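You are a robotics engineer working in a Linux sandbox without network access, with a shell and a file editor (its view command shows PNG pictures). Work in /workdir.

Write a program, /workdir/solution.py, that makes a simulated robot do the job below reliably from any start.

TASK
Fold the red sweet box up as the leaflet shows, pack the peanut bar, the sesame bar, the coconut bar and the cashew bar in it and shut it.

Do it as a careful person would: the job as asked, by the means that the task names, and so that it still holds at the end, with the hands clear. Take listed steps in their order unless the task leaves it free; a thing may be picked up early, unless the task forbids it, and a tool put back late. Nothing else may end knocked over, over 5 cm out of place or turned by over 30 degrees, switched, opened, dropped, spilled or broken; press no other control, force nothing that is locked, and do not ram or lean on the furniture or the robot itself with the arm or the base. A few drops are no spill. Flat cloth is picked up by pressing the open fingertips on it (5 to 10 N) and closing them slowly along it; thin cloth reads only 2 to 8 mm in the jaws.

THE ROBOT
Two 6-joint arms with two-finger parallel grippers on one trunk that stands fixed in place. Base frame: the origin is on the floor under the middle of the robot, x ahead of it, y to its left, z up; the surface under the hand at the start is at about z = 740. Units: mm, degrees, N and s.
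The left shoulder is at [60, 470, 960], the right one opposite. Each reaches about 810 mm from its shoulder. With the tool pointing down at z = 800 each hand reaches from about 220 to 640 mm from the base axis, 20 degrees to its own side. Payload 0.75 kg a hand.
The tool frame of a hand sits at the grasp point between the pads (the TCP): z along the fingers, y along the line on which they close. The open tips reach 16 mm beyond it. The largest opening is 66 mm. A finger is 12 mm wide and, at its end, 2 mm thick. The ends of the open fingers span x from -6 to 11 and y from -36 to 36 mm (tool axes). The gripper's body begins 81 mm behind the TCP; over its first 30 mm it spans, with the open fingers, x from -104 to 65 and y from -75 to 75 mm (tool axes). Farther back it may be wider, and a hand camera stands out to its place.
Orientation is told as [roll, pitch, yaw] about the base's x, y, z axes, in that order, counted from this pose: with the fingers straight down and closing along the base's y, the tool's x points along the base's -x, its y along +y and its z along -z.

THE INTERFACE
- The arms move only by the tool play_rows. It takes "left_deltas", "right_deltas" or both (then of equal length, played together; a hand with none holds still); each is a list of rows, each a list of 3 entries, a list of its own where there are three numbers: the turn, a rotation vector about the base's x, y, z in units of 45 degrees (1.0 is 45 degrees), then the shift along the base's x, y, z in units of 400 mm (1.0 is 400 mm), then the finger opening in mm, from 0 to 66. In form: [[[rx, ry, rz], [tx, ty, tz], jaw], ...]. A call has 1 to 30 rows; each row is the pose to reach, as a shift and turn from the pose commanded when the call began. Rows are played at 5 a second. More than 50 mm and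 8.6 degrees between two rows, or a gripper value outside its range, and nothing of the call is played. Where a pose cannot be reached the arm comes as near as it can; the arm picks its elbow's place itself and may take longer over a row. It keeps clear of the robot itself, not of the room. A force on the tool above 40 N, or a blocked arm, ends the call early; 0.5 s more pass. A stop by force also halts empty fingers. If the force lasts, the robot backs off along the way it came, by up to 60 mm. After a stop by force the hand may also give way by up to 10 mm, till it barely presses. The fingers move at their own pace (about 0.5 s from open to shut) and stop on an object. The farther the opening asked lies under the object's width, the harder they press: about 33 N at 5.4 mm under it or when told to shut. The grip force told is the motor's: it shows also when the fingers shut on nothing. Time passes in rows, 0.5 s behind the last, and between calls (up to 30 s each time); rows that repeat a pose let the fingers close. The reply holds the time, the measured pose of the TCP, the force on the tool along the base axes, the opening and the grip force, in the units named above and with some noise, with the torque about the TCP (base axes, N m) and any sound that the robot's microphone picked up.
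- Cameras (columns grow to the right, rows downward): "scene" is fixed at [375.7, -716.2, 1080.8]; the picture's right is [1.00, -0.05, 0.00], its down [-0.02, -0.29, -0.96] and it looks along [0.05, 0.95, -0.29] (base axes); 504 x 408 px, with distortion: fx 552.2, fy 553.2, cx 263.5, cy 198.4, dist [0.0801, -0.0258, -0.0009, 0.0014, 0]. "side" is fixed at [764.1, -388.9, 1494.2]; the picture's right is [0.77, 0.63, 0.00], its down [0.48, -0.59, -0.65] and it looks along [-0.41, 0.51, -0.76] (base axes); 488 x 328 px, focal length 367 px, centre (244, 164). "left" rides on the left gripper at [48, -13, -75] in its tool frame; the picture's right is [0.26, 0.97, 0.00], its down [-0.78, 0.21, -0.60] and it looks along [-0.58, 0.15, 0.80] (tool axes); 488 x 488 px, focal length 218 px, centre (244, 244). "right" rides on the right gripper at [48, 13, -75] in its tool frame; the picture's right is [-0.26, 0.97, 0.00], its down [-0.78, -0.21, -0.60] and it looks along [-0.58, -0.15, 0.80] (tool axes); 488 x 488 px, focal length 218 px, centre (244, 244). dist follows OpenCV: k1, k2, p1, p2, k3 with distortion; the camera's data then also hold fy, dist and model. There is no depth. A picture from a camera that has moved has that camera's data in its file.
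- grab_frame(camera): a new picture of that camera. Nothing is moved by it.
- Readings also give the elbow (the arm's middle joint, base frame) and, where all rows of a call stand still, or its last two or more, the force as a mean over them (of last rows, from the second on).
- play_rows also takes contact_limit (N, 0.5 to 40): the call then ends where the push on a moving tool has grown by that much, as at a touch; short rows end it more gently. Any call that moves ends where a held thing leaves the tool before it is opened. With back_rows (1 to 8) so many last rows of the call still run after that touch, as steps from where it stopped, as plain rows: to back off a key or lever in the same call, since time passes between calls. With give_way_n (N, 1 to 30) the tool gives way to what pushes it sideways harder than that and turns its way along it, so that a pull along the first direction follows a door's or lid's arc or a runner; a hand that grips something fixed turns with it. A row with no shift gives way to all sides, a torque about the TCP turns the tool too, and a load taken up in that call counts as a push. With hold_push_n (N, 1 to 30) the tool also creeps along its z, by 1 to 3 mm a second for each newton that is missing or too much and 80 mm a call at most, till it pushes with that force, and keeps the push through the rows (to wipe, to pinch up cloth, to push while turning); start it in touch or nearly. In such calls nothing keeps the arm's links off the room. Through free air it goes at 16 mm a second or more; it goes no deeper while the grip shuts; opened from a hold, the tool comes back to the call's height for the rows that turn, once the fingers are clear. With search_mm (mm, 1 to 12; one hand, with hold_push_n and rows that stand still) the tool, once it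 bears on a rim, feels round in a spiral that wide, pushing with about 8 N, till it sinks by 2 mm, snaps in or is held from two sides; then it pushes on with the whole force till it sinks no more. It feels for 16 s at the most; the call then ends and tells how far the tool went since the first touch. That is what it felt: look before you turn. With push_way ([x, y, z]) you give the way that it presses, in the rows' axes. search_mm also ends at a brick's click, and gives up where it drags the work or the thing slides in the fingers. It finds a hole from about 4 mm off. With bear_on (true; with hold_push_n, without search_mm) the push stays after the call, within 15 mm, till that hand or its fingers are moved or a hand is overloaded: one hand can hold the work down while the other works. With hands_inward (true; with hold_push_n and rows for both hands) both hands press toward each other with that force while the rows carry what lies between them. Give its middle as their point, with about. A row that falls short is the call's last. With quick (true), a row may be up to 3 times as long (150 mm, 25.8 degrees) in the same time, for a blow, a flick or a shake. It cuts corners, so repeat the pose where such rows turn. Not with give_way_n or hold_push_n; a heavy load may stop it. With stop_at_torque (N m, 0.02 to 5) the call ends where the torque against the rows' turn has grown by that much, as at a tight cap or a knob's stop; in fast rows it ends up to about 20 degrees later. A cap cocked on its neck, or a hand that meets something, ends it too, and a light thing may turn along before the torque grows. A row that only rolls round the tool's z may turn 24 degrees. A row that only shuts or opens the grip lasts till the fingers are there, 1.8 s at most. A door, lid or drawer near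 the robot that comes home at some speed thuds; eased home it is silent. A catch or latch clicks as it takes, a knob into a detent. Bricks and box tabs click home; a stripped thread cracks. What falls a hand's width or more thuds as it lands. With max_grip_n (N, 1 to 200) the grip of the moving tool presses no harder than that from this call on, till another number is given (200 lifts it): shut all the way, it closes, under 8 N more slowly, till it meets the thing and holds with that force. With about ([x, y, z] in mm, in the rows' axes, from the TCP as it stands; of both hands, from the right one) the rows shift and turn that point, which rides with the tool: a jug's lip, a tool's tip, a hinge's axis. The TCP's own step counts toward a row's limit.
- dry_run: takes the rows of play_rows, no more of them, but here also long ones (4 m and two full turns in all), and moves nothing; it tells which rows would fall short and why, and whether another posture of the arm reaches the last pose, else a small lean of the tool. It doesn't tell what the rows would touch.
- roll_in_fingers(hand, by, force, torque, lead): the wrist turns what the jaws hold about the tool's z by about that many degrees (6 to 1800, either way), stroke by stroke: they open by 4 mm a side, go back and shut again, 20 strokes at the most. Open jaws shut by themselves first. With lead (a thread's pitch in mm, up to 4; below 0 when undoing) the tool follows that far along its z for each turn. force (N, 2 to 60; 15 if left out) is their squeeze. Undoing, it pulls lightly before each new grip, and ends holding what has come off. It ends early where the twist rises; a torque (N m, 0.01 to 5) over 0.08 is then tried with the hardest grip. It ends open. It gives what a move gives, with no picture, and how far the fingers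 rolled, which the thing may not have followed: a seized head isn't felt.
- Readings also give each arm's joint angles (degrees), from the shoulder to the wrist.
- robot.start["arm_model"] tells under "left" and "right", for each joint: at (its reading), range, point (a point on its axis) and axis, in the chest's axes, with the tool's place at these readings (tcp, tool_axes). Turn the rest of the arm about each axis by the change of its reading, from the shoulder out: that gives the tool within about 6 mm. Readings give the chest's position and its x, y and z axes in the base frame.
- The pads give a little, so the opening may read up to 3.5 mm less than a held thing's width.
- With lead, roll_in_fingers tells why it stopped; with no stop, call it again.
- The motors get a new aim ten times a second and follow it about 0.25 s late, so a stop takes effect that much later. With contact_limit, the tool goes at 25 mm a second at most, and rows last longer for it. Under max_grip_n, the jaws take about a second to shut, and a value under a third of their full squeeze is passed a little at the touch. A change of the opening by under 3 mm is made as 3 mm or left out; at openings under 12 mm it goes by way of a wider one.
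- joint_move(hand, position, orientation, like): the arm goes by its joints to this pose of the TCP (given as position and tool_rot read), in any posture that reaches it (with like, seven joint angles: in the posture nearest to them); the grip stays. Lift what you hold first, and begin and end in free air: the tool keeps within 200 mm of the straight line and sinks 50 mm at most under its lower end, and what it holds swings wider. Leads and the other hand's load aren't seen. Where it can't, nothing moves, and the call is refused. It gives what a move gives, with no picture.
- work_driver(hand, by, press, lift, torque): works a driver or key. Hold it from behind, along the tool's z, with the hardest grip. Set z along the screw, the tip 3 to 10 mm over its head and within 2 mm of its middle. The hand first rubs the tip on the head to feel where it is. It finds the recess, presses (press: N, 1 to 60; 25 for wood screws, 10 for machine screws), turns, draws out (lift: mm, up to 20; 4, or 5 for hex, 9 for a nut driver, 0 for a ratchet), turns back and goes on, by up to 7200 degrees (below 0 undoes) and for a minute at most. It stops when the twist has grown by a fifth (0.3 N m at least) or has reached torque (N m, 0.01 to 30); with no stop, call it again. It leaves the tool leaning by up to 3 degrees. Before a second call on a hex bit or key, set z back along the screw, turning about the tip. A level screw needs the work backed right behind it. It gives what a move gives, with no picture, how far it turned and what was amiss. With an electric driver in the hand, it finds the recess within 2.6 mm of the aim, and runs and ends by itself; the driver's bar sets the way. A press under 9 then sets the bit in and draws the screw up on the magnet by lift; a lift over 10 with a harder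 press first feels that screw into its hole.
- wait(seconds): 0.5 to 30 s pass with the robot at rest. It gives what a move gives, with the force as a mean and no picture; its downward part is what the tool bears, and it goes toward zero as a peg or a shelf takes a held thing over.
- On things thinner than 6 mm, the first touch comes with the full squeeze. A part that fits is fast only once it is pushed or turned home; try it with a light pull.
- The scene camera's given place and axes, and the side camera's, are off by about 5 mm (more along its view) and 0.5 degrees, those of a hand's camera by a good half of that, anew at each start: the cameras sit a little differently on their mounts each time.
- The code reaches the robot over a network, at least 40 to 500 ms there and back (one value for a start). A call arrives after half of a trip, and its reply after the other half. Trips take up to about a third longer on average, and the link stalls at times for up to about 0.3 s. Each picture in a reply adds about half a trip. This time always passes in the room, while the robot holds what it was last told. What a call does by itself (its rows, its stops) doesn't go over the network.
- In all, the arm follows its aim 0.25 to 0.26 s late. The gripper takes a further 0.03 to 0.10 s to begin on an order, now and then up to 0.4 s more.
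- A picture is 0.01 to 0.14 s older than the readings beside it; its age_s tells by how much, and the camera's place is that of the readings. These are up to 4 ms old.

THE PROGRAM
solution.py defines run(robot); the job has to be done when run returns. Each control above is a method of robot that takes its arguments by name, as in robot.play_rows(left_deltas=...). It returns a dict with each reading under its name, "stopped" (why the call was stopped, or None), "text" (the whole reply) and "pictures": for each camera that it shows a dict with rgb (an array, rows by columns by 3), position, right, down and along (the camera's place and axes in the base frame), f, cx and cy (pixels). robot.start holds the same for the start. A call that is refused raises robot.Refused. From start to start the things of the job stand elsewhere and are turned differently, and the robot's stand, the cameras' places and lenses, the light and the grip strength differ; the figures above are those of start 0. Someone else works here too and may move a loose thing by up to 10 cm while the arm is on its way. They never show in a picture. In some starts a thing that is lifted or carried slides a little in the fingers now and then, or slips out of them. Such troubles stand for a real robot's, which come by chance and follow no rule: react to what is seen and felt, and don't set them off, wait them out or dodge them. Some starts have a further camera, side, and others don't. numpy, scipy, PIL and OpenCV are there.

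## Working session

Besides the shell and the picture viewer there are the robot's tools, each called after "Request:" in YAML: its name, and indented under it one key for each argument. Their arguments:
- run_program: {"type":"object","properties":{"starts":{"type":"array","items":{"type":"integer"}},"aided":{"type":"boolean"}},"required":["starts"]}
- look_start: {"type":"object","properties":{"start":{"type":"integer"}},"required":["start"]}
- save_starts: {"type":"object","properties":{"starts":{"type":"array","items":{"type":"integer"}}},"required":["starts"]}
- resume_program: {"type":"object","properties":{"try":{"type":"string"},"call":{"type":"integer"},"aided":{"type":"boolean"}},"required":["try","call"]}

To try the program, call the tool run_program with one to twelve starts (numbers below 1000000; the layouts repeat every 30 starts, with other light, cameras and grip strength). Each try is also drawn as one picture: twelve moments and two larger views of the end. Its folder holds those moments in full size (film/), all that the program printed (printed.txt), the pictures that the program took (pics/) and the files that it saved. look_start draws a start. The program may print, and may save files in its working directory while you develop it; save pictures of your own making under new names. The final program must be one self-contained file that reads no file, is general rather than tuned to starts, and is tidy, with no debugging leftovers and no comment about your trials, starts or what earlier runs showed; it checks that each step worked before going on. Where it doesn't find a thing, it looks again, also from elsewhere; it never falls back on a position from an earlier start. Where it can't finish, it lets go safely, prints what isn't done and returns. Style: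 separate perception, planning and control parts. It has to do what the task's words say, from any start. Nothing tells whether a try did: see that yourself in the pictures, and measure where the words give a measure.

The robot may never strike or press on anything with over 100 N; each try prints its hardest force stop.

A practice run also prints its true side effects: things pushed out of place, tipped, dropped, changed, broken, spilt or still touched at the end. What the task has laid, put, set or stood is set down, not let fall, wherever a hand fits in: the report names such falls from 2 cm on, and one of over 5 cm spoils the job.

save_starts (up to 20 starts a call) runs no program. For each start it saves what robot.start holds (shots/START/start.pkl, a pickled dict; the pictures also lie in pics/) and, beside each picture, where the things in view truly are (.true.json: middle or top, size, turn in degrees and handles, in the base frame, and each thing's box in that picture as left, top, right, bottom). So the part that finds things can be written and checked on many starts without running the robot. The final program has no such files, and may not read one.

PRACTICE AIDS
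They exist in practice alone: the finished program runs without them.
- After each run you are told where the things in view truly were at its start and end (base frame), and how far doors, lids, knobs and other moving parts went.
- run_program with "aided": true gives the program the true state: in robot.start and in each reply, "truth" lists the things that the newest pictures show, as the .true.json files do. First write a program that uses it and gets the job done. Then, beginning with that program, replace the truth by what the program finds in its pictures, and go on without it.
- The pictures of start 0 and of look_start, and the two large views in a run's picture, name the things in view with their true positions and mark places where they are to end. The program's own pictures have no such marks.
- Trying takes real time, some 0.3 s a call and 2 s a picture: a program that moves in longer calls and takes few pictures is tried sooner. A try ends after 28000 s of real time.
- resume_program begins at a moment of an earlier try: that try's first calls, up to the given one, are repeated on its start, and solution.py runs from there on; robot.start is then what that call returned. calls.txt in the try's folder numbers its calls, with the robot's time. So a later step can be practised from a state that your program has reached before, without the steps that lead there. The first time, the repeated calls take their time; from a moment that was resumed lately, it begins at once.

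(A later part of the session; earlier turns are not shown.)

```bash
cd /workdir && cat src/30_control.py
```

```text
# ======================================================================= control

class Mirror:
    """The robot with left and right exchanged, so that one plan serves a box on either half of the table."""

    def __init__(self, robot):
        start = robot.start
        self.robot, self.Refused, self.start = robot, robot.Refused, self._reflect(start)
        self.start["chest position"] = FLIP * start["chest position"]
        self.start["chest axes"] = np.outer(FLIP, FLIP) * start["chest axes"]
        self.start["arm_model"] = {}
        for hand in HANDS:
            model = start["arm_model"][OTHER[hand]]
            self.start["arm_model"][hand] = {
                **model, "point": FLIP * model["point"], "axis": -FLIP * model["axis"], "tcp": FLIP * model["tcp"],
                "tool_axes": np.outer(FLIP, FLIP) * model["tool_axes"]}

    @staticmethod
    def _reflect(reply):
        seen = {"stopped": reply.get("stopped"), "text": reply.get("text"), "pictures": {}}
        for hand in HANDS:
            for key, factor in (("_position", FLIP), ("_tool_rot", -FLIP), ("_force", FLIP), ("_joint angles", 1),
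                                ("_finger_gap", 1), ("_gripper_force", 1)):
                if OTHER[hand] + key in reply:
                    seen[hand + key] = np.multiply(factor, reply[OTHER[hand] + key])
        for name, picture in (reply.get("pictures") or {}).items():
            rgb, dist = picture["rgb"], picture.get("dist")
            seen["pictures"][OTHER.get(name, name)] = {
                **picture, **{key: FLIP * picture[key] for key in ("position", "down", "along")},
                "right": -FLIP * picture["right"], "rgb": rgb[:, ::-1], "cx": rgb.shape[1] - picture["cx"],
                "dist": None if dist is None else vec(1, 1, 1, -1, 1) * dist}
        return seen

    def play_rows(self, left_deltas=None, right_deltas=None, **options):
        for key, rows in (("right_deltas", left_deltas), ("left_deltas", right_deltas)):
            if rows:
                options[key] = [[(-FLIP * spin).tolist(), (FLIP * shift).tolist(), jaw] for spin, shift, jaw in rows]
        return self._reflect(self.robot.play_rows(**options))

    def grab_frame(self, camera):
        return self._reflect(self.robot.grab_frame(camera=OTHER.get(camera, camera)))

    def wait(self, seconds):
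        return self._reflect(self.robot.wait(seconds=seconds))


class Pose:
    """A true pose of a hand: where its point (tool frame) is, its axes, its opening and its push.

    load holds points, in the tool frame, on a bar between the fingers.
    """

    def __init__(self, at, R, jaw=0.0, point=TIP, push=(0, 0, 0), load=None):
        self.at, self.R, self.jaw, self.point, self.push = vec(*at), R, float(jaw), point, vec(*push)
        self.load = load

    @property
    def tcp(self):
        return self.at - self.R @ self.point

    def but(self, **changes):
        return Pose(**{**vars(self), **changes})

    def shifted(self, shift):
        return self.but(at=self.at + shift)

    def turned(self, pivot, rotvec):
        return self.but(at=pivot + turn(rotvec) @ (self.at - pivot), R=turn(rotvec) @ self.R)

    def backed(self, distance):
        return self.but(at=self.at - distance * self.R[:, 2], push=(0, 0, 0))

    def flipped(self):
        """The same place of the fingers with the hand turned half round."""
        return self.but(R=self.R @ np.diag([-1, -1, 1]), point=self.point * vec(-1, -1, 1) + vec(2 * TIP_X, 0, 0))

    def outline(self):
        parts = hand_parts(self.jaw) if self.load is None else [self.load, *hand_parts(BAR[1])]
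        return np.vstack(parts) @ self.R.T + self.tcp

    def toward(self, other, share):
        start = self.tcp + self.R @ other.point
        return Pose(start + (other.at - start) * share, turn(turn_of(other.R @ self.R.T) * share) @ self.R,
                    self.jaw + (other.jaw - self.jaw) * share, other.point,
                    self.push + (other.push - self.push) * share, other.load)

    def off(self, other):
        """A distance that takes in place, turn and opening."""
        return (np.linalg.norm(self.tcp - other.tcp) + 2 * np.linalg.norm(turn_of(self.R @ other.R.T))
                + 0.3 * abs(self.jaw - other.jaw))


class Arm:
    """What is known of one arm: its readings, its command, and how the joints trail that command."""

    FRICTION = vec(0.17, 0.73, 0.42, 0.22, 0.27, 0.2)
    STIFFNESS = vec(70, 240, 250, 85, 250, 20) * 1000 * DEG ** 2
    WEIGHT = 9.0

    def __init__(self, hand, chain, reply):
        self.hand, self.chain = hand, chain
        self.read(reply)
        self.jaw = min(66.0, self.gap)
        self.offset, self.friction, self.lean = np.zeros(6), self.FRICTION.copy(), np.zeros(6)
        self.doubt = np.tile(np.diag([0.3, 0.05]) ** 2, (6, 1, 1))
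        self.resync()

    def read(self, reply):
        hand = self.hand
        if hand + "_position" in reply:
            rough = np.array(reply[hand + "_joint angles"])[[0, 1, 3, 4, 5, 6]]
            pose = vec(*reply[hand + "_position"]), attitude(*reply[hand + "_tool_rot"])
            self.q = self.chain.solve(*pose, rough)[0]
            self.gap, self.grip = reply[hand + "_finger_gap"], reply[hand + "_gripper_force"]
            self.force = vec(*reply[hand + "_force"])

    def aim(self, q, lead=0.0):
        """The command that holds the joints at q against the hand's weight, led by further degrees."""
        p, R = self.chain.pose(q)
        sag = self.WEIGHT * self.chain.jacobian(q, p - 100 * R[:, 2])[2] / self.STIFFNESS
        p, R = self.chain.pose(q + sag + lead)
        return p + self.offset[:3], turn(self.offset[3:]) @ R

    def give(self, point):
        """The mm by which this point of the hand yields to a newton, as a matrix."""
        J = self.chain.jacobian(self.q, point)[:3]
        return J / self.STIFFNESS @ J.T

    def resync(self):
        """The command is unknown after a call that ended early: start anew from the readings."""
        self.command = self.aim(self.q)
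        self.doubt[:, 0, 0] += 0.5 ** 2
        self.goal = None

    def learn(self, wanted, travelled):
        """Correct the command's offset and the joints' friction by how far they ended from the wanted angles."""
        change = np.zeros((6, 2))
        for j in range(6):
            self.doubt[j, 0, 0] += 0.03 ** 2 + (0.001 * min(travelled, 150)) ** 2
            h = vec(1, self.lean[j])
            gain = self.doubt[j] @ h / (h @ self.doubt[j] @ h + 0.07 ** 2)
            change[j] = gain * (wanted[j] - self.q[j])
            self.doubt[j] -= np.outer(gain, h @ self.doubt[j])
        self.offset += self.chain.jacobian(self.q) @ change[:, 0]
        self.friction = np.clip(self.friction + change[:, 1], 0.5 * self.FRICTION, 1.5 * self.FRICTION)


class Rig:
    """Moves the hands through true poses and takes pictures."""

    def __init__(self, robot):
        start = robot.start
        self.robot, self.reply = robot, start
        chains = {h: Chain(start["arm_model"][h], start["chest position"], start["chest axes"]) for h in HANDS}
        self.world = World(chains)
        self.arms = {h: Arm(h, chains[h], start) for h in HANDS}
        self.holds, self.clicked = {}, False

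    def view(self, name, picture=None):
        view = View(name, picture or self.robot.grab_frame(camera=name)["pictures"][name])
        if name in HANDS:
            arm, (offset, axes) = self.arms[name], camera_mount(name)
            R = view.told_R @ axes.T
            view.q, view.gap = arm.chain.solve(view.told_eye - R @ offset, R, arm.q)[0], arm.gap
        self.world.place(view)
        for hand, arm in self.arms.items():
            view.cover(self.world.parts(hand, arm.q, arm.gap)[:2 if hand == name else None])
        return view

    def pose(self, hand, point=TIP):
        """Where the hand truly is."""
        arm = self.arms[hand]
        p, R = self.world.tool(hand, arm.q)
        return Pose(p + R @ point, R, arm.jaw, point)

    def goal(self, hand):
        """Where the hand was last told to be."""
        return self.arms[hand].goal or self.pose(hand)

    def bulk(self, hand):
        """Points on a hand and, with a margin, around its forearm."""
        elbow, _, wrist = self.world.chains[hand].frames(self.arms[hand].q)[2][2:5]
        return np.vstack([self.goal(hand).outline(), *(p + 60 * BALL for p in np.linspace(elbow, wrist, 9))])

    def move(self, paths, step=30.0, swing=7.0, free=True, within=None, **options):
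        """Take hands through their waypoints together, in rows of so many mm and degrees.

        free: the hands end touching nothing; within: then mend the last pose till it is that near (mm).
        Hands that do not end free are kept in holds.
        """
        paths = {h: [w] if isinstance(w, Pose) else list(w) for h, w in paths.items()}
        self.holds = {h: pose for h, pose in self.holds.items() if h not in paths}
        self._run(paths, step, swing, free, options)
        if not free:
            self.holds.update({h: w[-1] for h, w in paths.items()})
        for _ in range(3 if within else 0):
            off = {h: w[-1:] for h, w in paths.items()
                   if np.linalg.norm(self.pose(h, w[-1].point).at - w[-1].at) > within}
            if not off or any(np.linalg.norm(self.arms[h].force) > 20 for h in off):
                break
            for hand in off:
                self.arms[hand].goal = None
            self._run(off, step, swing, True, options)

    def _run(self, paths, step, swing, free, options):
        """Play paths to their end; card that slips off a finger stops a call, and then the rest is played anew."""
        for _ in range(10):
            self._press_again()
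            rows = self._interpolate(paths, step, swing)
            if self._play(rows, free, options):
                return
            if "left the tool" not in (self.reply["stopped"] or ""):
                break
            here = {h: self.pose(h).but(jaw=self.arms[h].gap) for h in rows}
            reached = np.argmin(sum(vec(*map(here[h].off, rows[h])) for h in rows))
            paths = {h: w[min(reached + 1, len(w) - 1):] for h, w in rows.items()}
        raise Trouble(self.reply["stopped"] or "a pose was out of reach")

    def _interpolate(self, paths, step, swing):
        now, rows = {h: self.goal(h) for h in paths}, {h: [] for h in paths}
        for k in range(max(map(len, paths.values()))):
            then = {h: w[min(k, len(w) - 1)] for h, w in paths.items()}
            n = max(max(np.linalg.norm(then[h].tcp - now[h].tcp) / step,
                        np.linalg.norm(turn_of(then[h].R @ now[h].R.T)) / swing,
                        np.linalg.norm(then[h].push - now[h].push) / 3) for h in paths)
            n = max(1, int(np.ceil(n - 0.05)))
            for h in paths:
                rows[h] += [now[h].toward(then[h], (i + 1) / n) for i in range(n)]
            now = then
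        return rows

    def _commands(self, hand, poses, free):
        """Commanded poses that lead the joints by their friction; also the last wanted readings."""
        arm, commands = self.arms[hand], []
        q = arm.q if arm.goal is None else self.world.joints(hand, arm.goal.tcp, arm.goal.R, arm.q)[0]
        anchor = q.copy()
        for pose in poses:
            q, miss = self.world.joints(hand, pose.tcp, pose.R, q)
            if miss > 3:
                raise Trouble(f"the {hand} hand cannot reach {np.round(pose.at)}")
            moved = np.abs(q - anchor) > 0.04
            arm.lean[moved], anchor[moved] = np.sign(q - anchor)[moved], q[moved]
            load = pose.push @ arm.chain.jacobian(q, pose.at)[:3] / arm.STIFFNESS
            commands.append((*arm.aim(q, load + arm.friction * arm.lean), pose.jaw))
        if free:
            commands += [commands[-1]] * 2 + [(*arm.aim(q), poses[-1].jaw)]
        return commands, q

    def _within_row_limits(self, commands):
        last, rows = {h: self.arms[h].command for h in commands}, {h: [] for h in commands}
        for row in zip(*commands.values()):
            steps = {h: (p - last[h][0], turn_of(R @ last[h][1].T), jaw) for h, (p, R, jaw) in zip(commands, row)}
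            n = 1 + int(max(max(np.linalg.norm(shift) / 48, np.linalg.norm(spin) / 8.4)
                            for shift, spin, _ in steps.values()))
            for hand, (shift, spin, jaw) in steps.items():
                p, R = last[hand][:2]
                rows[hand] += [(p + shift * k / n, turn(spin * k / n) @ R, jaw) for k in range(1, n + 1)]
                last[hand] = rows[hand][-1]
        return rows

    def _play(self, rows, free, options):
        commands, wanted, before = {}, {}, {h: self.pose(h).at for h in rows}
        for hand, poses in rows.items():
            if self.arms[hand].goal is None:
                self.arms[hand].lean[:] = 0
            commands[hand], wanted[hand] = self._commands(hand, poses, free)
        commands = self._within_row_limits(commands)
        while any(commands.values()):
            deltas = {}
            for hand, chunk in commands.items():
                arm = self.arms[hand]
                p0, R0 = arm.command
                deltas[hand + "_deltas"] = [[(turn_of(R @ R0.T) / 45).tolist(), ((p - p0) / 400).tolist(), jaw]
                                            for p, R, jaw in chunk[:30]]
                *arm.command, arm.jaw = chunk[:30][-1]
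                commands[hand] = chunk[30:]
            if not self.call(self.robot.play_rows, **deltas, **options):
                for hand in HANDS if self.reply["stopped"] else rows:
                    self.arms[hand].resync()
                return False
        for hand, poses in rows.items():
            arm = self.arms[hand]
            arm.goal = poses[-1]
            if free:
                arm.learn(wanted[hand], np.linalg.norm(self.pose(hand).at - before[hand]))
        return True

    def _press_again(self):
        """A stop slackens both arms, so a hand that was holding something has to press anew."""
        for _ in range(4):
            slack = {h: [pose] for h, pose in self.holds.items() if self.arms[h].goal is None}
            if slack:
                self._play(self._interpolate(slack, 10, 5), False, {})

    def call(self, control, **arguments):
        """Use a control of the robot and take in its readings; tells whether it ran to its end."""
        try:
            self.reply = control(**arguments)
        except self.robot.Refused as refusal:
            for arm in self.arms.values():
                arm.resync()
            raise Trouble(f"the robot refused a call: {refusal}") from refusal
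        for arm in self.arms.values():
            arm.read(self.reply)
        self.clicked |= "click" in self.reply["text"]
        return not self.reply["stopped"] and "out of reach" not in self.reply["text"]
```

```bash
cd /workdir && cat src/40_planning.py src/50_skills.py
```

```text
# ====================================================================== planning

class Room:
    """What a hand has to keep clear of: the table, the robot's stand, the box and a cloud of further points."""

    def __init__(self, box, points):
        self.box, self.cloud = box, cKDTree(points)

    def clearance(self, points):
        stand = np.maximum(points[:, 0] - STAND_FRONT, points[:, 2] - STAND_TOP).min()
        return min(points[:, 2].min() - TABLE, stand, self.box.distances(points).min(),
                   self.cloud.query(points, distance_upper_bound=40)[0].min() - 3)


def posture(world, hand, pose):
    """Joint readings for a pose with the wrist bent the usual way, or None if it is out of reach."""
    offset = pose.tcp - 200 * pose.R[:, 2] - world.chains[hand].points[1]
    waist = -SIGN[hand] * np.arctan2(offset[1], offset[0]) / DEG
    if np.linalg.norm(offset) < 615:
        for forearm in (0, 70, -70):
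            for roll in (0, 120, -120):
                q, miss = world.joints(hand, pose.tcp, pose.R, vec(waist, 30, 85, forearm, 60, roll))
                if miss < 1 and q[4] > 5 and abs(q[3]) < 150:
                    return q
    return None


def ease(world, hand, poses, room):
    """The least margin, in degrees or mm, that the joints and the gripper's body have along these poses."""
    q, least, (low, high) = posture(world, hand, poses[0]), np.inf, world.chains[hand].limits
    if q is None:
        return -np.inf
    for pose in poses:
        q, miss = world.joints(hand, pose.tcp, pose.R, q)
        least = min(least, (q - low).min() - 20 * miss, (high - q).min(), q[4] - 10,
                    room.clearance(GRIPPER @ pose.R.T + pose.tcp))
    return least


def apart(pose, other):
    return cKDTree(pose.outline()).query(other.outline(), distance_upper_bound=100)[0].min()


def by_joints(world, hand, stops):
    """Waypoints through these stops with the joints turning evenly, or None; the roll counts at the ends only."""
    joints, end = [posture(world, hand, stop) for stop in stops], stops[-1]
    if any(q is None for q in joints):
        return None
    joints, way = np.array(joints), [stops[0]]
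    joints[:, 5] = np.linspace(joints[0, 5], joints[-1, 5], len(joints))
    for a, b in zip(joints, joints[1:]):
        for q in np.linspace(a, b, 2 + int(np.max(np.abs(b - a) * vec(3, 3, 3, 1, 1, 1)) / 15))[1:]:
            p, R = world.tool(hand, q)
            way.append(end.but(at=p + R @ end.point, R=R))
    return way


def route(world, hand, start, end, room):
    """Waypoints that keep clear of everything: up as far as needed, across or round, and down."""
    spare = [room.clearance(pose.outline()) for pose in (start, end)]

    def shortfall(pose):
        wanted = min(15, *(gap - 3 + 0.1 * pose.off(other) for gap, other in zip(spare, (start, end))))
        return max(0, wanted - room.clearance(pose.outline()))

    def stops(height, detour):
        a, b = (pose.shifted(max(0, TABLE + height - pose.at[2]) * UP) for pose in (start, end))
        if detour == "aside":
            return [a, a.toward(b, 0.5).shifted(vec(0, SIGN[hand] * 110, 0)), b]
        if detour == "near":
            return [a, *(a.toward(b, share).but(at=vec(STAND_FRONT + 58, *pose.at[1:]))
                         for share, pose in ((0.33, a), (0.67, b))), b]
        return [a, b]

    best = (np.inf, np.inf, None)
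    for height, detour in ((0, ""), (45, ""), (70, ""), (70, "near"), (110, ""), (110, "aside"), (160, ""),
                           (160, "aside"), (230, ""), (230, "aside")):
        way = by_joints(world, hand, stops(height, detour))
        if way:
            checked = way + [p.toward(top, share) for p, top in ((start, way[0]), (end, way[-1])) for share in (0.3, 0.65)]
            lacks = vec(*map(shortfall, checked))
            if not lacks.any():
                return way + [end]
            best = min(best, (lacks @ lacks, lacks.max(), way + [end]), key=lambda option: option[0])
    if best[1] > 13:
        raise Trouble(f"the {hand} hand finds no free way to {np.round(end.at)}")
    return best[2]


def vantage(box, hand, second=False):
    """A pose, clear of the work, from which the hand's camera sees the box; the second is from the robot's side."""
    s, rim = SIGN[hand], box.rim() - box.p
    high = rim[rim[:, 2] > 60]
    y, z = np.max(s * high[:, 1] + 90, initial=205), np.max(high[:, 2] + 40, initial=150)
    if second:
        return Pose((285, box.p[1] + s * (y - 85), TABLE + z), leaning(35, s * 175), 66)
    return Pose((np.clip(box.p[0] - 20, 330, 400), box.p[1] + s * y, TABLE + z), leaning(30, s * 90), 66)


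def slide_path(box, place):
    """The box on its way to a place (x, y, yaw), keeping off the leaflet as it turns."""
    start, limit, path = box.state[[0, 1, 5]], max(LEAFLET_FOOT, box.rim()[:, 0].max()), []
    change = np.r_[place[:2] - start[:2], wrap(place[2] - start[2])]
    for share in np.linspace(0, 1, 2 + int(max(np.linalg.norm(change[:2]) / 15, abs(change[2]) / 6)))[1:]:
        x, y, yaw = start + share * change
        path.append(box.moved(x - max(0, box.moved(x, y, yaw).rim()[:, 0].max() - limit), y, yaw))
    return path


def patch(u0, u1, v0, v1):
    return lattice(*(np.linspace(a, b, 2 + int((b - a) / 15)) for a, b in ((u0, u1), (v0, v1))), 0).reshape(-1, 3)


class Station:
    """A place (x, y, yaw) where both arms reach well for some of the steps, and the table needed there."""

    def __init__(self, place, leeway, angles, body, *hands):
        self.place, self.leeway = vec(*place), vec(*leeway)
        self.box = FLAT.folded(angles).moved(*place)
        rim = self.box.local(self.box.rim())
        self.footprint = np.vstack([rim[rim[:, 2] < 25][::2], patch(*body)])
        self.hands = np.vstack([patch(*strip) for strip in (body, *hands)])

    def holds(self, box):
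        return (np.abs(wrap(box.state[[0, 1, 5]] - self.place, vec(1e4, 1e4, 360))) <= self.leeway).all()


def stations(box):
    """For the sides and ears; for the front and back walls; for the lid and the packing."""
    sides = {hand + part: 85 for hand in HANDS for part in (" side", " front ear", " back ear")}
    walls = {**sides, "front": 90, "top": 90, "inner": 90, "back": 45}
    return [Station((338, np.clip(box.p[1], -42, 0), 0), (12, 16, 5), {}, (-140, 240, -85, 85), (-25, 25, -200, 200)),
            Station((376, 25, -83), (10, 10, 5), sides, (-140, 240, -85, 85), (-210, -148, -25, 60), (251, 305, -65, -5)),
            Station((340, -10, -83), (14, 12, 5), walls, (-60, 90, -100, 100))]


def work_area(box, stations):
    """Points (x, y) on the table that the box and the hands need, on the way to these stations and at them."""
    points = []
    for station in stations:
        points += [station.footprint @ step.R.T + step.p for step in (box, *slide_path(box, station.place))]
        box = station.box
        points.append(station.hands @ box.R.T + box.p)
    return np.vstack(points)[:, :2]


def parking_spots(bar, taken, margins):
    """Various places for a bar that keep these margins from the clouds (x, y) that are taken, the nearest first."""
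    spots = np.mgrid[232:570:8, -480:480:8, 0:180:30].reshape(3, -1).T.astype(float)
    own = lattice(np.linspace(-41, 41, 7), (-17, 0, 17), 0).reshape(-1, 3)
    c, s = cosd(spots[:, 2:]), sind(spots[:, 2:])
    points = spots[:, None, :2] + np.stack([c * own[:, 0] - s * own[:, 1], s * own[:, 0] + c * own[:, 1]], -1)
    cost, found = np.linalg.norm(spots[:, :2] - bar.p[:2], axis=1), {}
    for cloud, margin in zip(taken, margins):
        gap = cKDTree(cloud).query(points, distance_upper_bound=margin)[0].min(1)
        cost += np.where(gap < 0.55 * margin, np.inf, 12 * np.maximum(0, margin - gap))
    for x, y, yaw in spots[np.argsort(cost)[:np.isfinite(cost).sum()]]:
        found.setdefault((x // 40, y // 40, yaw // 90), Bar(x, y, TABLE, yaw))
    return list(found.values())


def slot(box, v):
    """A bar that lies in the box from front to back, so far to the left."""
    return Bar(*box.at(1.6, v, CARD), box.yaw)


class Grasp:
    """A way for one hand to take a bar across its width and to lay it down again."""

    OPENING, HEIGHT = 52.0, 7.0

    def __init__(self, hand, yaw, lean, cant, end_for_end):
        self.hand, self.axes, self.cant = hand, leaning(lean, 0, yaw), cant
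        self.end_for_end = turn((0, 0, end_for_end))

    def taking(self, bar):
        lift = self.HEIGHT + self.OPENING / 4 * abs(sind(self.cant))
        return Pose(bar.p + lift * UP, bar.R @ turn((self.cant, 0, 0)) @ self.axes, self.OPENING)

    def holding(self, bar):
        return self._laden(bar, self.taking(bar).R)

    def laying(self, bar):
        return self._laden(bar, bar.R @ self.end_for_end @ self.axes)

    def _laden(self, bar, R):
        pose = Pose(bar.p + self.HEIGHT * UP, R)
        return pose.but(load=(bar.outline() - pose.tcp) @ R)


def best_grasp(world, hand, bar, goal, room, least=3.0):
    """The grasp with most room to spare at both ends, or None."""
    def margin(pose):
        body = GRIPPER @ pose.R.T + pose.tcp
        leaflet = (LEAFLET_FOOT + 0.55 * (body[:, 2] - TABLE) - body[:, 0]).min()
        spare = min(20, ease(world, hand, [pose, pose.shifted(60 * UP)], room))
        return -np.inf if spare < least else spare + 0.1 * min(0, leaflet - 15)

    options = []
    for cants, leans in (((0,), (0, 12, -12)), ((0, 10, -10), (0, 12, -12, 24, -24))):
        for yaw in (0, 180):
            for lean in leans:
                takes = {cant: margin(Grasp(hand, yaw, lean, cant, 0).taking(bar)) for cant in cants}
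                cant = max(cants, key=lambda c: takes[c] - 0.5 * abs(c))
                for grasp in (Grasp(hand, yaw, lean, cant, way) for way in (0, 180) if takes[cant] > -np.inf):
                    poses = grasp.taking(bar), grasp.laying(goal)
                    worth = takes[cant] + margin(poses[1]) - 0.2 * abs(lean) - 0.5 * abs(cant)
                    if worth > -np.inf:
                        roll = np.subtract(*(posture(world, hand, pose)[5] for pose in poses))
                        options.append((worth - 0.03 * abs(roll), grasp))
        if any(worth > 28 for worth, _ in options):
            break
    return max(options, key=lambda option: option[0], default=(0, None))[1]


def choose_grasp(world, bar, goal, room, least=3.0):
    """A grasp by the nearer hand, else by the other one, else None."""
    far = {hand: max(np.linalg.norm((end.p - world.chains[hand].points[1])[:2]) for end in (bar, goal)) for hand in HANDS}
    hands = sorted((hand for hand in HANDS if far[hand] < 655), key=far.get)
    return next(filter(None, (best_grasp(world, hand, bar, goal, room, least) for hand in hands)), None)


def on_panel(box, panel, u, v, w, R, **details):
    """A pose that rides on a panel; its place and axes are given as the blank lies flat."""
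    return Pose(box.at(u, v, w, panel), box.axes[INDEX[panel]] @ R, **details)


def pad(side, jaw):
    """The inner corner of the fingertip on this side (+1 or -1) of the tool's y."""
    return vec(TIP_X, side * jaw / 2, TIP_Z)


def angles(start, end, step=8.0):
    return np.linspace(start, end, 2 + int(abs(end - start) / step))[1:]


def tool_axes(y, z, like):
    """Tool axes with the fingers along z and closing along y, of the two the one nearer to like."""
    y = y * np.sign(y @ like)
    return np.column_stack([np.cross(y, z), y, z])


def scooping(box, panel, edge, outward, angle, depth, force):
    """An open hand leaning outward whose lower fingertip lies under the panel, so deep past its edge."""
    box = box.folded({panel: angle})
    slope = max(angle, 45)
    R = tool_axes(unit(outward - UP), unit(-outward - UP), vec(0, 1, 0))
    at = box.at(*edge, 0, panel) - depth * (outward * cosd(slope) + UP * sind(slope))
    return Pose(at, R, 66, pad(np.sign(R[:, 1] @ outward), 66), force * box.axes[INDEX[panel]][:, 2])


def straddling(box, side, angle):
    """A hand that points down along a wing's crease, with a fingertip on the outer faces of the lid and the wing."""
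    s, wing, lid = SIGN[side], side + " wing", box.axes[INDEX["lid"]]
    box = box.folded({wing: angle})
    a, crease, b = box.at(183, s * 72, 0, "lid"), box.at(183, s * 97.1, 0, "lid"), box.at(183, s * 122, 0, wing)
    R, gap = tool_axes(unit(b - a), -lid[:, 0], lid[:, 2]), np.linalg.norm(b - a)
    corner = vec(10 * np.sign(R[:, 0] @ (a + b - 2 * crease)), 0, 0)
    return Pose(b, R, gap, pad(np.sign(R[:, 1] @ (b - a)), gap) + corner)


def hooking(box, at, toward, tilt, jaw, upper=False, push=(0, 0, 0)):
    """A hand leaning to the box's front (toward 180) or back (0), with its lower or upper fingertip at a point."""
    R = box.R @ leaning(tilt, toward, 90)
    lower = np.sign(R[:, 1] @ box.R[:, 0]) * cosd(toward)
    return Pose(at, R, jaw, pad(-lower if upper else lower, jaw), push)


# ======================================================================== skills

class Moves:
    """What the hands do at every step: travel, look, hold down, pinch, let go."""

    def __init__(self, rig):
        self.rig, self.world = rig, rig.world
        self.bars, self.seen, self.cluttered = {}, set(), None

    @property
    def box(self):
        return self.world.box

    def room(self, hand=None):
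        """What is in the way; for a given hand that includes the other arm."""
        clouds = [bar.outline() for bar in self.bars.values()] + [self.rig.bulk(OTHER[hand]) if hand else BALL]
        return Room(self.box, np.vstack(clouds))

    def suppose(self, angles):
        """Note what an action should have made of these creases, until they are seen."""
        for name, angle in angles.items():
            self.world.expect(name, angle, 7)

    def dwell(self, seconds=7.0):
        """Give a crease the time to take its set."""
        self.rig.call(self.rig.robot.wait, seconds=seconds)

    def way(self, hand, pose, near):
        """A free way to near, from where a hand can go on to pose."""
        rig, other = self.rig, OTHER[hand]
        if hand in rig.holds:
            self.leave(hand)
        if other not in rig.holds and apart(rig.goal(other), pose) < 45:
            aside = max((vantage(self.box, other).shifted(vec(0, SIGN[other] * y, 0)) for y in range(0, 330, 80)),
                        key=lambda place: min(60, apart(place, pose)))
            rig.move({other: route(self.world, other, rig.goal(other), aside, self.room(other))}, 45, 8)
        return route(self.world, hand, rig.goal(hand), near, self.room(hand))

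    def travel(self, hand, pose, within=None):
        if hand in self.rig.holds or self.rig.goal(hand).off(pose) > 12 or within:
            self.rig.move({hand: self.way(hand, pose, pose)}, 45, 8, within=within)

    def approach(self, hand, pose, back=30.0, via=None, within=1.0):
        """Go to a pose at the box, the last stretch along the fingers or from a shift via.

        Unless the other hand holds the box, first make sure from there that it has not been moved.
        """
        near = pose.backed(back) if via is None else pose.shifted(via)
        way = self.way(hand, pose, near)
        if not self.rig.holds:
            self.rig.move({hand: way}, 45, 8)
            if displaced(self.box, [self.rig.view(hand), self.rig.view("scene")]):
                raise Trouble("the box has been moved")
            way = []
        last = pose.toward(near, 8 / np.linalg.norm(near.at - pose.at))
        self.rig.move({hand: way + [last, pose]}, 40, 8, within=within)

    def handy(self, hand, grip, *span):
        """grip(value) gives poses over a span of values; returns it with the hand the easier way round."""
        room = self.room(hand if OTHER[hand] in self.rig.holds else None)
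        return max(grip, lambda value: grip(value).flipped(),
                   key=lambda g: ease(self.world, hand, [g(value) for value in np.linspace(*span, 7)], room))

    def follow(self, hand, poses, step=6.0):
        self.rig.move({hand: poses}, step, 5, free=False)

    def drive(self, hand, pose, ways, force, most=15.0):
        """Go to a pose against creases, adding to the force where the hand lags along these ways; returns the force."""
        ways = np.atleast_2d(ways)
        for _ in range(4):
            self.follow(hand, [pose.but(push=pose.push + force)] * 2, step=4)
            lag = ways @ (pose.at - self.rig.pose(hand, pose.point).at)
            force = force + 0.9 * np.linalg.solve(ways @ self.rig.arms[hand].give(pose.at) @ ways.T, lag) @ ways
            force = force * min(1, most / (np.linalg.norm(force) + 1e-6))
            if np.linalg.norm(lag) < 2:
                break
        return force

    def press(self, hand, u, v, w=CARD + 1, tilt=35.0, force=18.0, toward=None, yaw=0.0):
        """Hold the card down with the shut fingertips, the wrist leaning to the hand's own side."""
        touch = Pose(self.box.at(u, v, w), leaning(tilt, SIGN[hand] * 90 if toward is None else toward, yaw))
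        if hand not in self.rig.holds or self.rig.holds[hand].off(touch) > 10:
            self.approach(hand, touch.shifted(6 * UP), within=2)
            self.rig.move({hand: [touch, touch.but(push=-force * UP)]}, 4, free=False)

    def pinch(self, hand, grip, opening=26.0):
        self.approach(hand, grip.but(jaw=opening, push=(0, 0, 0)), back=35)
        self.rig.move({hand: [grip] * 3}, free=False)

    def leave(self, hand, jaw=None, back=45.0):
        """Stop pushing, open if asked, and draw back along the fingers."""
        here = self.rig.goal(hand)
        poses = [here.shifted(-0.2 * here.push).but(push=(0, 0, 0), load=None)]
        if jaw is not None:
            poses += [poses[0].but(jaw=jaw)] * 3
        self.rig.move({hand: poses + [poses[-1].backed(back)]}, 15, max_grip_n=200)

    def let_go(self):
        """Free both hands from wherever they are at the work."""
        for hand in sorted(HANDS, key=lambda h: self.rig.goal(h).push[2], reverse=True):
            arm = self.rig.arms[hand]
            if hand in self.rig.holds or self.room().clearance(self.rig.pose(hand).outline()) < 12:
                self.leave(hand, jaw=min(66, arm.gap + 18) if arm.gap > 1 else None)

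    def look(self, creases=(), thorough=False):
        """Find the box, its angles at these creases, and the bars, by the fixed camera and the free hands' cameras."""
        rig = self.rig
        hands = [hand for hand in HANDS if hand not in rig.holds]
        views = [rig.view(hand) for hand in hands if rig.goal(hand).off(vantage(self.box, hand)) > 60]
        for second in (True, False)[not thorough:]:
            for hand in hands:
                self.travel(hand, vantage(self.box, hand, second))
            views += [rig.view(hand) for hand in hands]
        views.append(rig.view("scene"))
        if self.world.update(views, list(creases)) >= 60:
            self.track_bars(views)
        elif thorough:
            raise Trouble("the box cannot be seen")
        else:
            self.look(creases, thorough=True)

    def track_bars(self, views):
        found = {name: find_bar(views, name, bar, 0.5) for name, bar in self.bars.items()}
        self.seen = {name for name, bar in found.items() if bar and bar.off(self.bars[name]) < 170}
        self.bars.update({name: found[name] for name in self.seen})

    def overhead(self, x, y):
        """Pictures of both hands from high above the two halves of the table."""
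        for hand, s in SIGN.items():
            self.travel(hand, Pose((x, self.box.p[1] + s * y, TABLE + 210), DOWNWARD, 66))
        return [self.rig.view(hand) for hand in HANDS]

    def survey(self, views=None):
        """Find the bars and the bare table from above, looking from further places while a bar is missing."""
        views = views or self.overhead(300, 230) + self.overhead(430, 230) + [self.rig.view("scene")]
        for further in ((), (480, 300), (330, 120)):
            views += self.overhead(*further) if further else []
            for view in views:
                self.world.place(view)
            found = {name: find_bar(views, name) for name in HUES}
            if all(found.values()):
                break
        self.bars = {name: bar for name, bar in found.items() if bar}
        self.seen = set(self.bars)
        table = lattice(np.arange(170, 640, 6), np.arange(-560, 560, 6), TABLE)
        cluttered = table[~bare_table(views, table)]
        known = cKDTree(np.vstack([self.box.rim(), *(bar.outline() for bar in self.bars.values())]))
        self.cluttered = cluttered[known.query(cluttered)[0] > 16, :2]

    def from_the_sides(self, shift, roll, pitch, yaw):
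        """Pictures of both hands from leaning poses on either side of the blank."""
        middle = vec(np.clip(self.box.p[0], 360, 400), self.box.p[1], TABLE)
        for hand, s in SIGN.items():
            self.travel(hand, Pose(middle + vec(1, s, 1) * shift, attitude(-s * roll, pitch, s * yaw), 66))
        return [self.rig.view(hand) for hand in HANDS]

    def get_bearings(self):
        """Find the blank, learn from it where the hands and the cameras truly are, and find the bars."""
        rig, world = self.rig, self.world
        scene, *views = [rig.view(name, rig.robot.start["pictures"][name]) for name in ("scene", *HANDS)]
        for _ in range(4):
            blanks = find_blank([scene, *views])
            world.assume(search_place(blanks[0], [scene]) if blanks else FLAT.moved(370, 0, 0))
            views += self.overhead(300, 230) + self.overhead(430, 230) + self.from_the_sides((-20, 150, 130), 40, 0, 0)
            scene = rig.view("scene")
            if blanks and not displaced(self.box, [scene]):
                break
            views = [] if blanks else views
        else:
            raise Trouble("the flat red box is not to be seen lying still")
        world.calibrate(blanks, scene, views)
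        for pose in (((-30, 130, 90), 20, -15, -35), ((-20, 150, 60), 45, 10, 25)):
            closer, scene = self.from_the_sides(*pose), rig.view("scene")
            if displaced(self.box, [scene, *closer]):
                world.update([scene, *closer], [])
            world.absorb(closer, (16, 10, 6, 3, 3), fingers=True)
        self.survey(views + [scene])
```

```bash
cd /workdir && cat src/60_folds.py
```

```text
class Folds(Moves):
    """The actions on the box.  Card springs back, so each crease is bent too far and held for a while.

    From the front wall on, the box lies with its front to the left hand and its lid to the right hand.
    """

    def drag(self, place):
        """Slide the flat blank towards a place under two fingertips, turning it by 50 degrees at most."""
        box = self.box
        path = [step for step in slide_path(box, place) if abs(step.yaw - box.yaw) <= 50]
        middle, paths = (box.yaw + path[-1].yaw) / 2, {}
        for hand, s in SIGN.items():
            u, v = 30 + s * 70 * sind(middle), s * 70 * cosd(middle)
            self.press(hand, u, v, tilt=30, force=7)
            spots = [step.at(u, v, CARD + 1) for step in (box, *path)]
            paths[hand] = [self.rig.goal(hand).but(at=b, push=3 * unit(b - a + 1e-6) - 7 * UP) for a, b in zip(spots, spots[1:])]
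        self.rig.move(paths, 12, free=False)
        self.world.assume(path[-1])
        self.let_go()

    def carry(self, place):
        """Take the box by its right side and slide it to a place."""
        path = [self.box, *slide_path(self.box, place)]
        grip = self.handy("right", lambda k: on_panel(path[int(k)], "right side", 0, -124, CARD / 2, leaning(90, -90)),
                          0, len(path) - 1)
        self.pinch("right", grip(0))
        self.follow("right", [grip(k).shifted(2 * UP) for k in range(1, len(path))], step=15)
        self.world.assume(path[-1])
        self.leave("right", jaw=30)

    def break_edges(self, more):
        """Push on the blank's side edges with the pads and roll the sides a little way off the table."""
        box = self.box
        hands = [hand for hand in HANDS if box[hand + " side"] < 7]

        def grip(s, reach, angle, tilt, force, lift):
            inward, up = vec(0, -s * cosd(angle), -sind(angle)), vec(0, -s * sind(angle), cosd(angle))
            return Pose(box.at(0, s * 101.5, 0.8) - box.R @ inward * reach, box.R @ leaning(tilt, s * 90), 66,
                        pad(s, 66), box.R @ (inward * force + up * lift))

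        def through(*stages, **options):
            self.rig.move({hand: [grip(SIGN[hand], *stage) for stage in stages] for hand in hands}, **options)

        if len(hands) == 1:
            self.press(OTHER[hands[0]], 0, -SIGN[hands[0]] * 30, tilt=30, force=22)
        for hand in hands:
            self.approach(hand, grip(SIGN[hand], 52, 0, 8, 0, 0).shifted(8 * UP))
        force = 14 + 2 * more
        through((47, 0, 5, 0, 0), step=3, within=0.6)
        through((46, 0, 4, 0, -3), (41, 0, 4, 6, -3), (41, 0, 2, force, -1), (41, 8, -4, force, 2), (41, 16, -7, force, 3),
                (41, 25, -9, force - 1, 3), (41, 31, -10, force - 2, 3), step=3, free=False)
        self.dwell()
        through((43, 26, -8, 0, 0), (62, 22, 5, 0, 0), step=6)
        self.suppose({hand + " side": 11 for hand in hands})
        self.let_go()

    def raise_side(self, hand, more):
        """Put one fingertip under the side's raised edge and push the side over."""
        s, side, to = SIGN[hand], hand + " side", 142 + 5 * more
        self.press(OTHER[hand], 0, -s * 10, tilt=30)
        box = self.box
        outward = s * box.R[:, 1]
        poses = [scooping(box, side, (0, s * 142.7), outward, a, np.interp(a, (14, 45, 80), (6, 7, 11)), 7.5 * np.sqrt(a / to))
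                 for a in [box[side], *angles(box[side], to)]]
        under = poses[0].but(push=(0, 0, 0))
        under = under.shifted(-min(5, under.at[2] - TABLE - 3) * UP)
        self.approach(hand, under.shifted(12 * outward), back=20, within=0.7)
        self.follow(hand, [under] + poses, step=4)
        self.dwell()
        self.follow(hand, [pose.but(push=(0, 0, 0)) for pose in poses[::-1] if pose.at[2] > TABLE + 12][:11], step=12)
        self.suppose({side: 87, hand + " front ear": -15, hand + " back ear": -15})
        self.leave(hand)
        self.leave(OTHER[hand])

    def swing(self, hand, panel, grip, to, opening=26.0, step=6.0):
        """Pinch a panel, bend it to this angle and bring it back to where it will stay; grip(angle) gives the pose."""
        start, stays = self.box[panel], 0.63 * (to - 10)
        self.pinch(hand, grip(start), opening)
        self.follow(hand, [grip(a) for a in angles(start, to)], step)
        self.dwell()
        self.follow(hand, [grip(a) for a in angles(to, stays)], step)
        self.suppose({panel: stays})
        self.leave(hand, jaw=opening - 2)

    def fold_ears(self, hand, more):
        s = SIGN[hand]
        for end, ear in ((-1, hand + " front ear"), (1, hand + " back ear")):
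            if self.box[ear] < 62:
                self.press(OTHER[hand], -end * 25, -s * 24, yaw=-s * 90)
                box, R = self.box, leaning(90, s * 90) @ turn((0, 0, 90 - 90 * end))
                self.swing(hand, ear, lambda a: on_panel(box.folded({ear: a}), ear, end * 91, s * 123, CARD / 2, R,
                                                         push=1.5 * sind(a) * UP), 136 + 4 * more)
        self.leave(OTHER[hand])

    def tip_base(self, more):
        """Hold the front wall down and tip the base up by its right side, so that the front's edge leaves the table."""
        self.press("left", -88, 0)
        box, by = self.box, 33 + 4 * more
        pivot, axis = box.pivots[INDEX["front"]], -box.hinges[INDEX["front"]]
        grip = on_panel(box, "right side", 25, -122, CARD / 2, leaning(90, -90))
        grip = grip.turned(grip.at, -axis * by / 2)
        self.pinch("right", grip)
        poses = [grip.turned(pivot, axis * a).but(push=UP * 2 * a / by) for a in np.linspace(0, by, 6)]
        self.follow("right", poses)
        self.dwell()
        self.leave("left", back=60)
        self.follow("right", poses[::-1])
        self.suppose({"front": 16})
        self.leave("right", jaw=30)

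    def crease_inner_wall(self, more):
        """Scoop the inner wall up, pinch it and bend it in while its crease is pressed on the table."""
        self.press("right", 88, 0, tilt=38, force=20)
        box = self.box
        along, curl = box.R[:, 0], max(0, box["curl"])
        lifted = max(box["front"], 47 - curl)

        def state(front, curl):
            return box.folded({"front": front, "top": 0, "inner": curl})

        def grip(front, curl, push=(0, 0, 0)):
            return on_panel(state(front, curl), "inner", -121, 0, CARD / 2, leaning(90, 180, 90), push=push)

        def under(front, depth, jaw=30):
            R = grip(lifted, curl).R
            return Pose(state(front, curl).at(-148.5, 0, 0, "inner") + depth * R[:, 2], R, jaw, pad(-np.sign(R[2, 1]), jaw))

        if lifted > box["front"] + 8:
            first = under(box["front"], 10)
            first = first.shifted(-min(4, first.at[2] - TABLE - 3) * UP)
            self.approach("left", first.shifted(-16 * along), back=20)
            share = lifted - box["front"]
            self.follow("left", [first, under(lifted - 0.9 * share, 13), under(lifted - 0.4 * share, 22)]
                        + [under(lifted, 27.5, jaw) for jaw in (30, 20, 10, 3)] + [grip(lifted, curl)] * 3, step=5)
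        else:
            self.pinch("left", grip(lifted, curl), 30)
        stages = (25, 25, 5, 4), (4, 48, 9, 5), (2, 80, 11, 4), (2, 124 + 4 * more, 11, 3)
        self.follow("left", [grip(f, c, -down * UP - out * along) for f, c, down, out in stages if c > curl], step=5)
        self.dwell()
        self.follow("left", [grip(20, 100, -4 * UP), grip(48, 76, 4 * along - 2 * UP)], step=5)
        self.dwell(4)
        self.follow("left", [grip(26, 72)])
        self.suppose({"front": 24, "top": 20, "inner": 48})
        self.leave("left", jaw=30)

    def raise_front(self, more):
        """Push the front wall up against the ears with one fingertip."""
        self.press("right", 5, 0, force=22)
        box = self.box
        along = box.R[:, 0]

        def under(front, depth):
            return hooking(box, box.folded({"front": front}).at(-103.7 + depth, 0, 0, "front"), 180, 45, 66,
                           push=-UP * max(0, front - 45) / 12)

        first, force = under(box["front"], 8).shifted(-3 * UP), 3 * along
        self.approach("left", first.shifted(-18 * along), back=20)
        self.follow("left", [first], step=5)
        for front in (45, 60, 75, 87 + 2 * more):
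            force = self.drive("left", under(front, 10), along, force + along)
        self.dwell()
        self.follow("left", [under(70, 10), under(45, 10).shifted(-5 * along)], step=8)
        self.suppose({"front": 53})
        self.leave("left")

    def roll_inner_wall(self):
        """Hold the front wall upright with one fingertip and roll the inner wall down with the other."""
        self.press("right", 46, 25, tilt=38, force=22)
        box = self.box
        along, start = box.R[:, 0], min(box["curl"], 130)

        def state(front, curl):
            top = np.interp(curl, (60, 110, 180), (18, 28, 68))
            return box.folded({"front": front, "top": top, "inner": curl - top})

        def under(front, tilt):
            return hooking(box, state(front, start).at(-89.7, 40, 0, "front"), 180, tilt, 66, push=-2 * UP)

        def grip(curl, steeper=0):
            folded, deeper = state(np.interp(curl, (130, 175), (86, 90)), curl), np.interp(curl, (110, 160), (0, 7))
            outside = folded.at(-89.7 + deeper, 40, 0, "front")
            span = (folded.at(-130.4 - deeper, 40, 0, "inner") - outside) @ box.R
            return hooking(box, outside, 180, np.clip(np.arctan2(span[2], span[0]) / DEG + steeper, 0, 62), np.linalg.norm(span))

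        first, force = under(box["front"], 46), 2 * along
        self.approach("left", first.shifted(-8 * along), back=20)
        self.follow("left", [first], step=4)
        for front, tilt in ((65, 48), (78, 53), (86, 57)):
            if front > box["front"] or front == 86:
                force = self.drive("left", under(front, tilt), along, force + along)
        force = force - 2 * UP
        self.follow("left", [grip(start, 4).but(push=force)] * 3)
        for curl, forward, up in ((start + 8, -1, -1), (92, -1, -1), (104, -1, -1), (116, 0, -1), (130, 0, -1),
                                  (145, 1, -1), (160, 1, 0), (170, 1, 0), (179.5, 0, 1)):
            if curl >= start + 8:
                force = self.drive("left", grip(curl), [along, UP], force + forward * along + up * UP)
        self.follow("left", [self.rig.goal("left").but(jaw=0)] * 4)
        self.suppose({"front": 90, "top": 58, "inner": 120})

    def lock_front(self, more):
        """Double the front wall over the ears, and press its top down until the tabs click into the base."""
        rig = self.rig
        self.roll_inner_wall()
        grip = rig.goal("left")
        grip = grip.but(at=rig.pose("left", grip.point).at, push=-8 * UP)
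        self.follow("left", [grip])
        self.leave("right")
        self.look()
        box = self.box
        top = Pose(box.at(-55.5, -58, 48.5), box.R @ leaning(28, -80, 180))
        self.approach("right", top.shifted(6 * UP), via=box.R @ vec(80, 0, 15))
        rig.clicked = False
        for on_top, in_grip in ((4, 8), (10, 10), (16, 14), (20, 17), (23, 20), (26, 23))[:5 + bool(more)]:
            heard = rig.clicked
            rig.move({"right": top.but(push=-on_top * UP), "left": grip.but(push=-in_grip * UP)}, 3, free=False)
            self.dwell(1.5)
            if heard:
                break
        self.suppose({"front": 89, "top": 86, "inner": 93})
        rig.move({"right": [top.shifted(shift) for shift in (4 * UP, 14 * UP, box.R @ vec(90, 0, 25))]}, 20)
        self.leave("left", jaw=30, back=50)

    def raise_back(self, more):
        """Tip the box to get a finger under the flap, then pull the lid up by it so that the back wall bends."""
        box = self.box
        along, flat = box.R[:, 0], box.at(251.2, 0, 0, "flap")[2] < TABLE + 15

        def grip(back, lid, pull=0, lag=0):
            pose = on_panel(box.folded({"back": back, "lid": lid, "flap": -lag}), "flap", 231, -35, CARD / 2, leaning(90, 0, 90))
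            return pose.but(push=-pull * pose.R[:, 2])

        def under(back, lid, depth, tilt, jaw=44):
            pose = hooking(box, box.folded({"back": back, "lid": lid}).at(251.2, -35, 0, "flap"), 0, tilt, jaw)
            return pose.backed(-depth)

        if flat:
            wall = Pose(box.at(-59.2, 0, 22), box.R @ leaning(0, 180, 90))
            self.pinch("left", wall, 30)
            self.follow("left", [wall.turned(box.at(-64, 0, 0), -box.R[:, 1] * a).but(push=-2 * UP) for a in (3, 6.5 + more)])
        else:
            self.press("left", 10, 45, tilt=27, force=22)
        first = hooking(box, box.at(240, -35, 6), 0, 44, 66) if flat else under(box["back"], box["lid"], 14, 44, 66).shifted(-8 * UP)
        self.approach("right", first.shifted(26 * along), back=20)
        self.follow("right", [first, first.shifted(10 * UP)], step=8)
        if flat:
            self.leave("left", jaw=30)
            self.press("left", 10, 45, tilt=27, force=22)
        back = max(23, box["back"] + 5)
        self.follow("right", [under(*stage) for stage in ((9, 7, 16, 48, 56), (16, 10, 19, 54)) if stage[0] > box["back"] + 5]
                    + [under(back, 13, 20, 54, jaw) for jaw in (44, 30, 18, 8)] + [grip(back, 13)] * 3, step=8)
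        self.follow("right", [grip(*stage) for stage in ((38, 16, 6, 6), (54, 19, 8, 12), (72, 20, 8, 16), (86, 19, 7, 18))], step=12)
        self.dwell()
        self.follow("right", [grip(70, 14, 0, 8), grip(50, 9)], step=15)
        self.suppose({"back": 47, "lid": 6})
        self.leave("right", jaw=30)

    def fold_wing(self, side, more):
        self.press("left", 10, 45, tilt=27, force=22)
        box, s, wing = self.box, SIGN[side], side + " wing"
        grip = self.handy("right", lambda a: on_panel(box.folded({wing: a}), wing, 190, s * 120, CARD / 2,
                                                      leaning(90, s * 10, s * 10 + 90)), box[wing], 118)
        self.swing("right", wing, grip, 118 + 3 * more, 24)

    def double_wing(self, side, more):
        """Squeeze a wing nearly flat on the lid, so that it stays square to it."""
        self.press("left", 10, 45, tilt=27, force=22)
        box, wing, to = self.box, side + " wing", min(176, 165 + 5 * more)
        grip = self.handy("right", lambda a: straddling(box, side, a), box[wing], to)
        across = box.R[:, 1]
        force = -3 * SIGN[side] * across
        self.approach("right", grip(box[wing] - 20), back=35)
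        for angle in (110, 135, 152, to):
            force = self.drive("right", grip(angle), across, force, most=12)
        self.dwell()
        self.follow("right", [grip(120), grip(85)], step=8)
        self.suppose({wing: 95})
        self.leave("right", jaw=56)

    def hold_front(self):
        self.press("left", -59, 40, 45, tilt=48, force=20, toward=self.box.yaw + 180, yaw=self.box.yaw + 90)

    def fold_flap(self, more):
        self.hold_front()
        box, to = self.box, 105 + 4 * more
        self.swing("right", "flap", lambda a: on_panel(box.folded({"back": box["back"] - 7 * a / to, "flap": a}), "flap",
                                                       229, -30, CARD / 2, leaning(90, 0, 90)), to, 28, step=10)
        self.suppose({"back": box["back"] - 6})
        self.leave("left")

    def lid_grip(self, box, lid):
        """The right hand astride the lid's hinge, its fingertips on the upright back wall and on the lid."""
        folded = box.folded({"back": 89, "lid": lid})
        on_lid = folded.at(150.4, -15, 0, "lid")
        span = (on_lid - folded.at(92.4, -15, 0, "back")) @ box.R
        return hooking(box, on_lid, 0, np.arctan2(span[2], -span[0]) / DEG, np.linalg.norm(span), upper=True)

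    def lower_lid(self):
        """Push the back wall upright by the lid, and bring the lid half down; the right hand keeps it there."""
        self.hold_front()
        box = self.box
        along, outside = box.R[:, 0], -box.axes[INDEX["lid"]][:, 2]

        def touch(back, lid, reach, tilt, jaw=0):
            return hooking(box, box.folded({"back": back, "lid": lid}).at(103.4 + reach, -15, 0, "lid"), 0, tilt, jaw, upper=True)

        stages = [(60, 8, 82, 68), (82, 12, 66, 58), (88, 28, 54, 52, 20), (88, 44, 48, 48, 45)]
        slope = box["back"] + box["lid"]
        reach, tilt = (np.interp(slope, (50, 68, 94, 116), values) for values in ((88, 82, 66, 54), (76, 68, 58, 52)))
        self.approach("right", touch(box["back"], box["lid"], reach, tilt).shifted(10 * outside), back=40)
        self.follow("right", [touch(*stage).shifted(2 * along * (stage[0] < 88)) for stage in stages if sum(stage[:2]) > slope + 8]
                    + [self.lid_grip(box, 56)], step=10)
        self.suppose({"back": 90, "lid": 53})
        self.dwell(4)
        self.leave("left", back=60)

    def shut_lid(self, more):
        """Bend the flap in with the left fingertip while the lid comes down, then press the lid home."""
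        rig = self.rig
        self.lower_lid()
        self.look(("lid", "flap"))
        box = self.box
        along, fold = box.R[:, 0], 110 + 4 * more

        def guide(lid, flap, reach, force):
            folded = box.folded({"back": 90, "lid": lid, "flap": flap})
            return Pose(folded.at(218.9 + reach, 0, -1, "flap"), box.R @ leaning(48, 180, 90),
                        push=-force * folded.axes[INDEX["lid"]][:, 0])

        lid, flap = box["back"] + box["lid"] - 90, box["flap"]
        self.approach("left", guide(lid, flap, 22, 0).shifted(-6 * box.axes[INDEX["flap"]][:, 2]), back=35)
        for left, right in (((lid, flap + 15, 22, 3), 56), ((lid, 90, 23, 5), 56), ((58, fold, 24, 7), 60),
                            ((67, fold + 2, 24, 7), 69), ((73, fold + 2, 23, 7), 76), ((78, fold - 3, 19, 6), 82),
                            ((79, fold - 6, 15, 3), 86)):
            rig.move({"left": guide(*left), "right": self.lid_grip(box, right).but(push=-left[3] * along)}, 5, 4, free=False)
        rig.move({"left": [guide(79, fold - 9, 14, 0), guide(79, fold - 9, 14, 0).backed(35)], "right": self.lid_grip(box, 87)},
                 10, free=False)
        self.suppose({"back": 90, "lid": 82, "flap": 95})
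        top = Pose(box.at(-44, 0, 68), box.R @ leaning(40, 180, 90))
        rig.move({"left": [rig.goal("left").shifted(15 * UP), top]}, 15)
        for height in (58, 52, 47, 43):
            top = top.but(at=box.at(-44, 0, height))
            rig.move({"left": top.but(push=-3 * UP), "right": self.lid_grip(box, 89)}, 4, free=False)
            if rig.pose("left").at[2] > top.at[2] + 10:
                raise Trouble("the lid does not go down")
        self.drive("left", top, UP, -3 * UP, most=12)
        self.dwell()
        self.suppose({"back": 90, "lid": 90, "flap": 89})
        self.leave("right", jaw=min(66, rig.goal("right").jaw + 6))
        self.leave("left")
```

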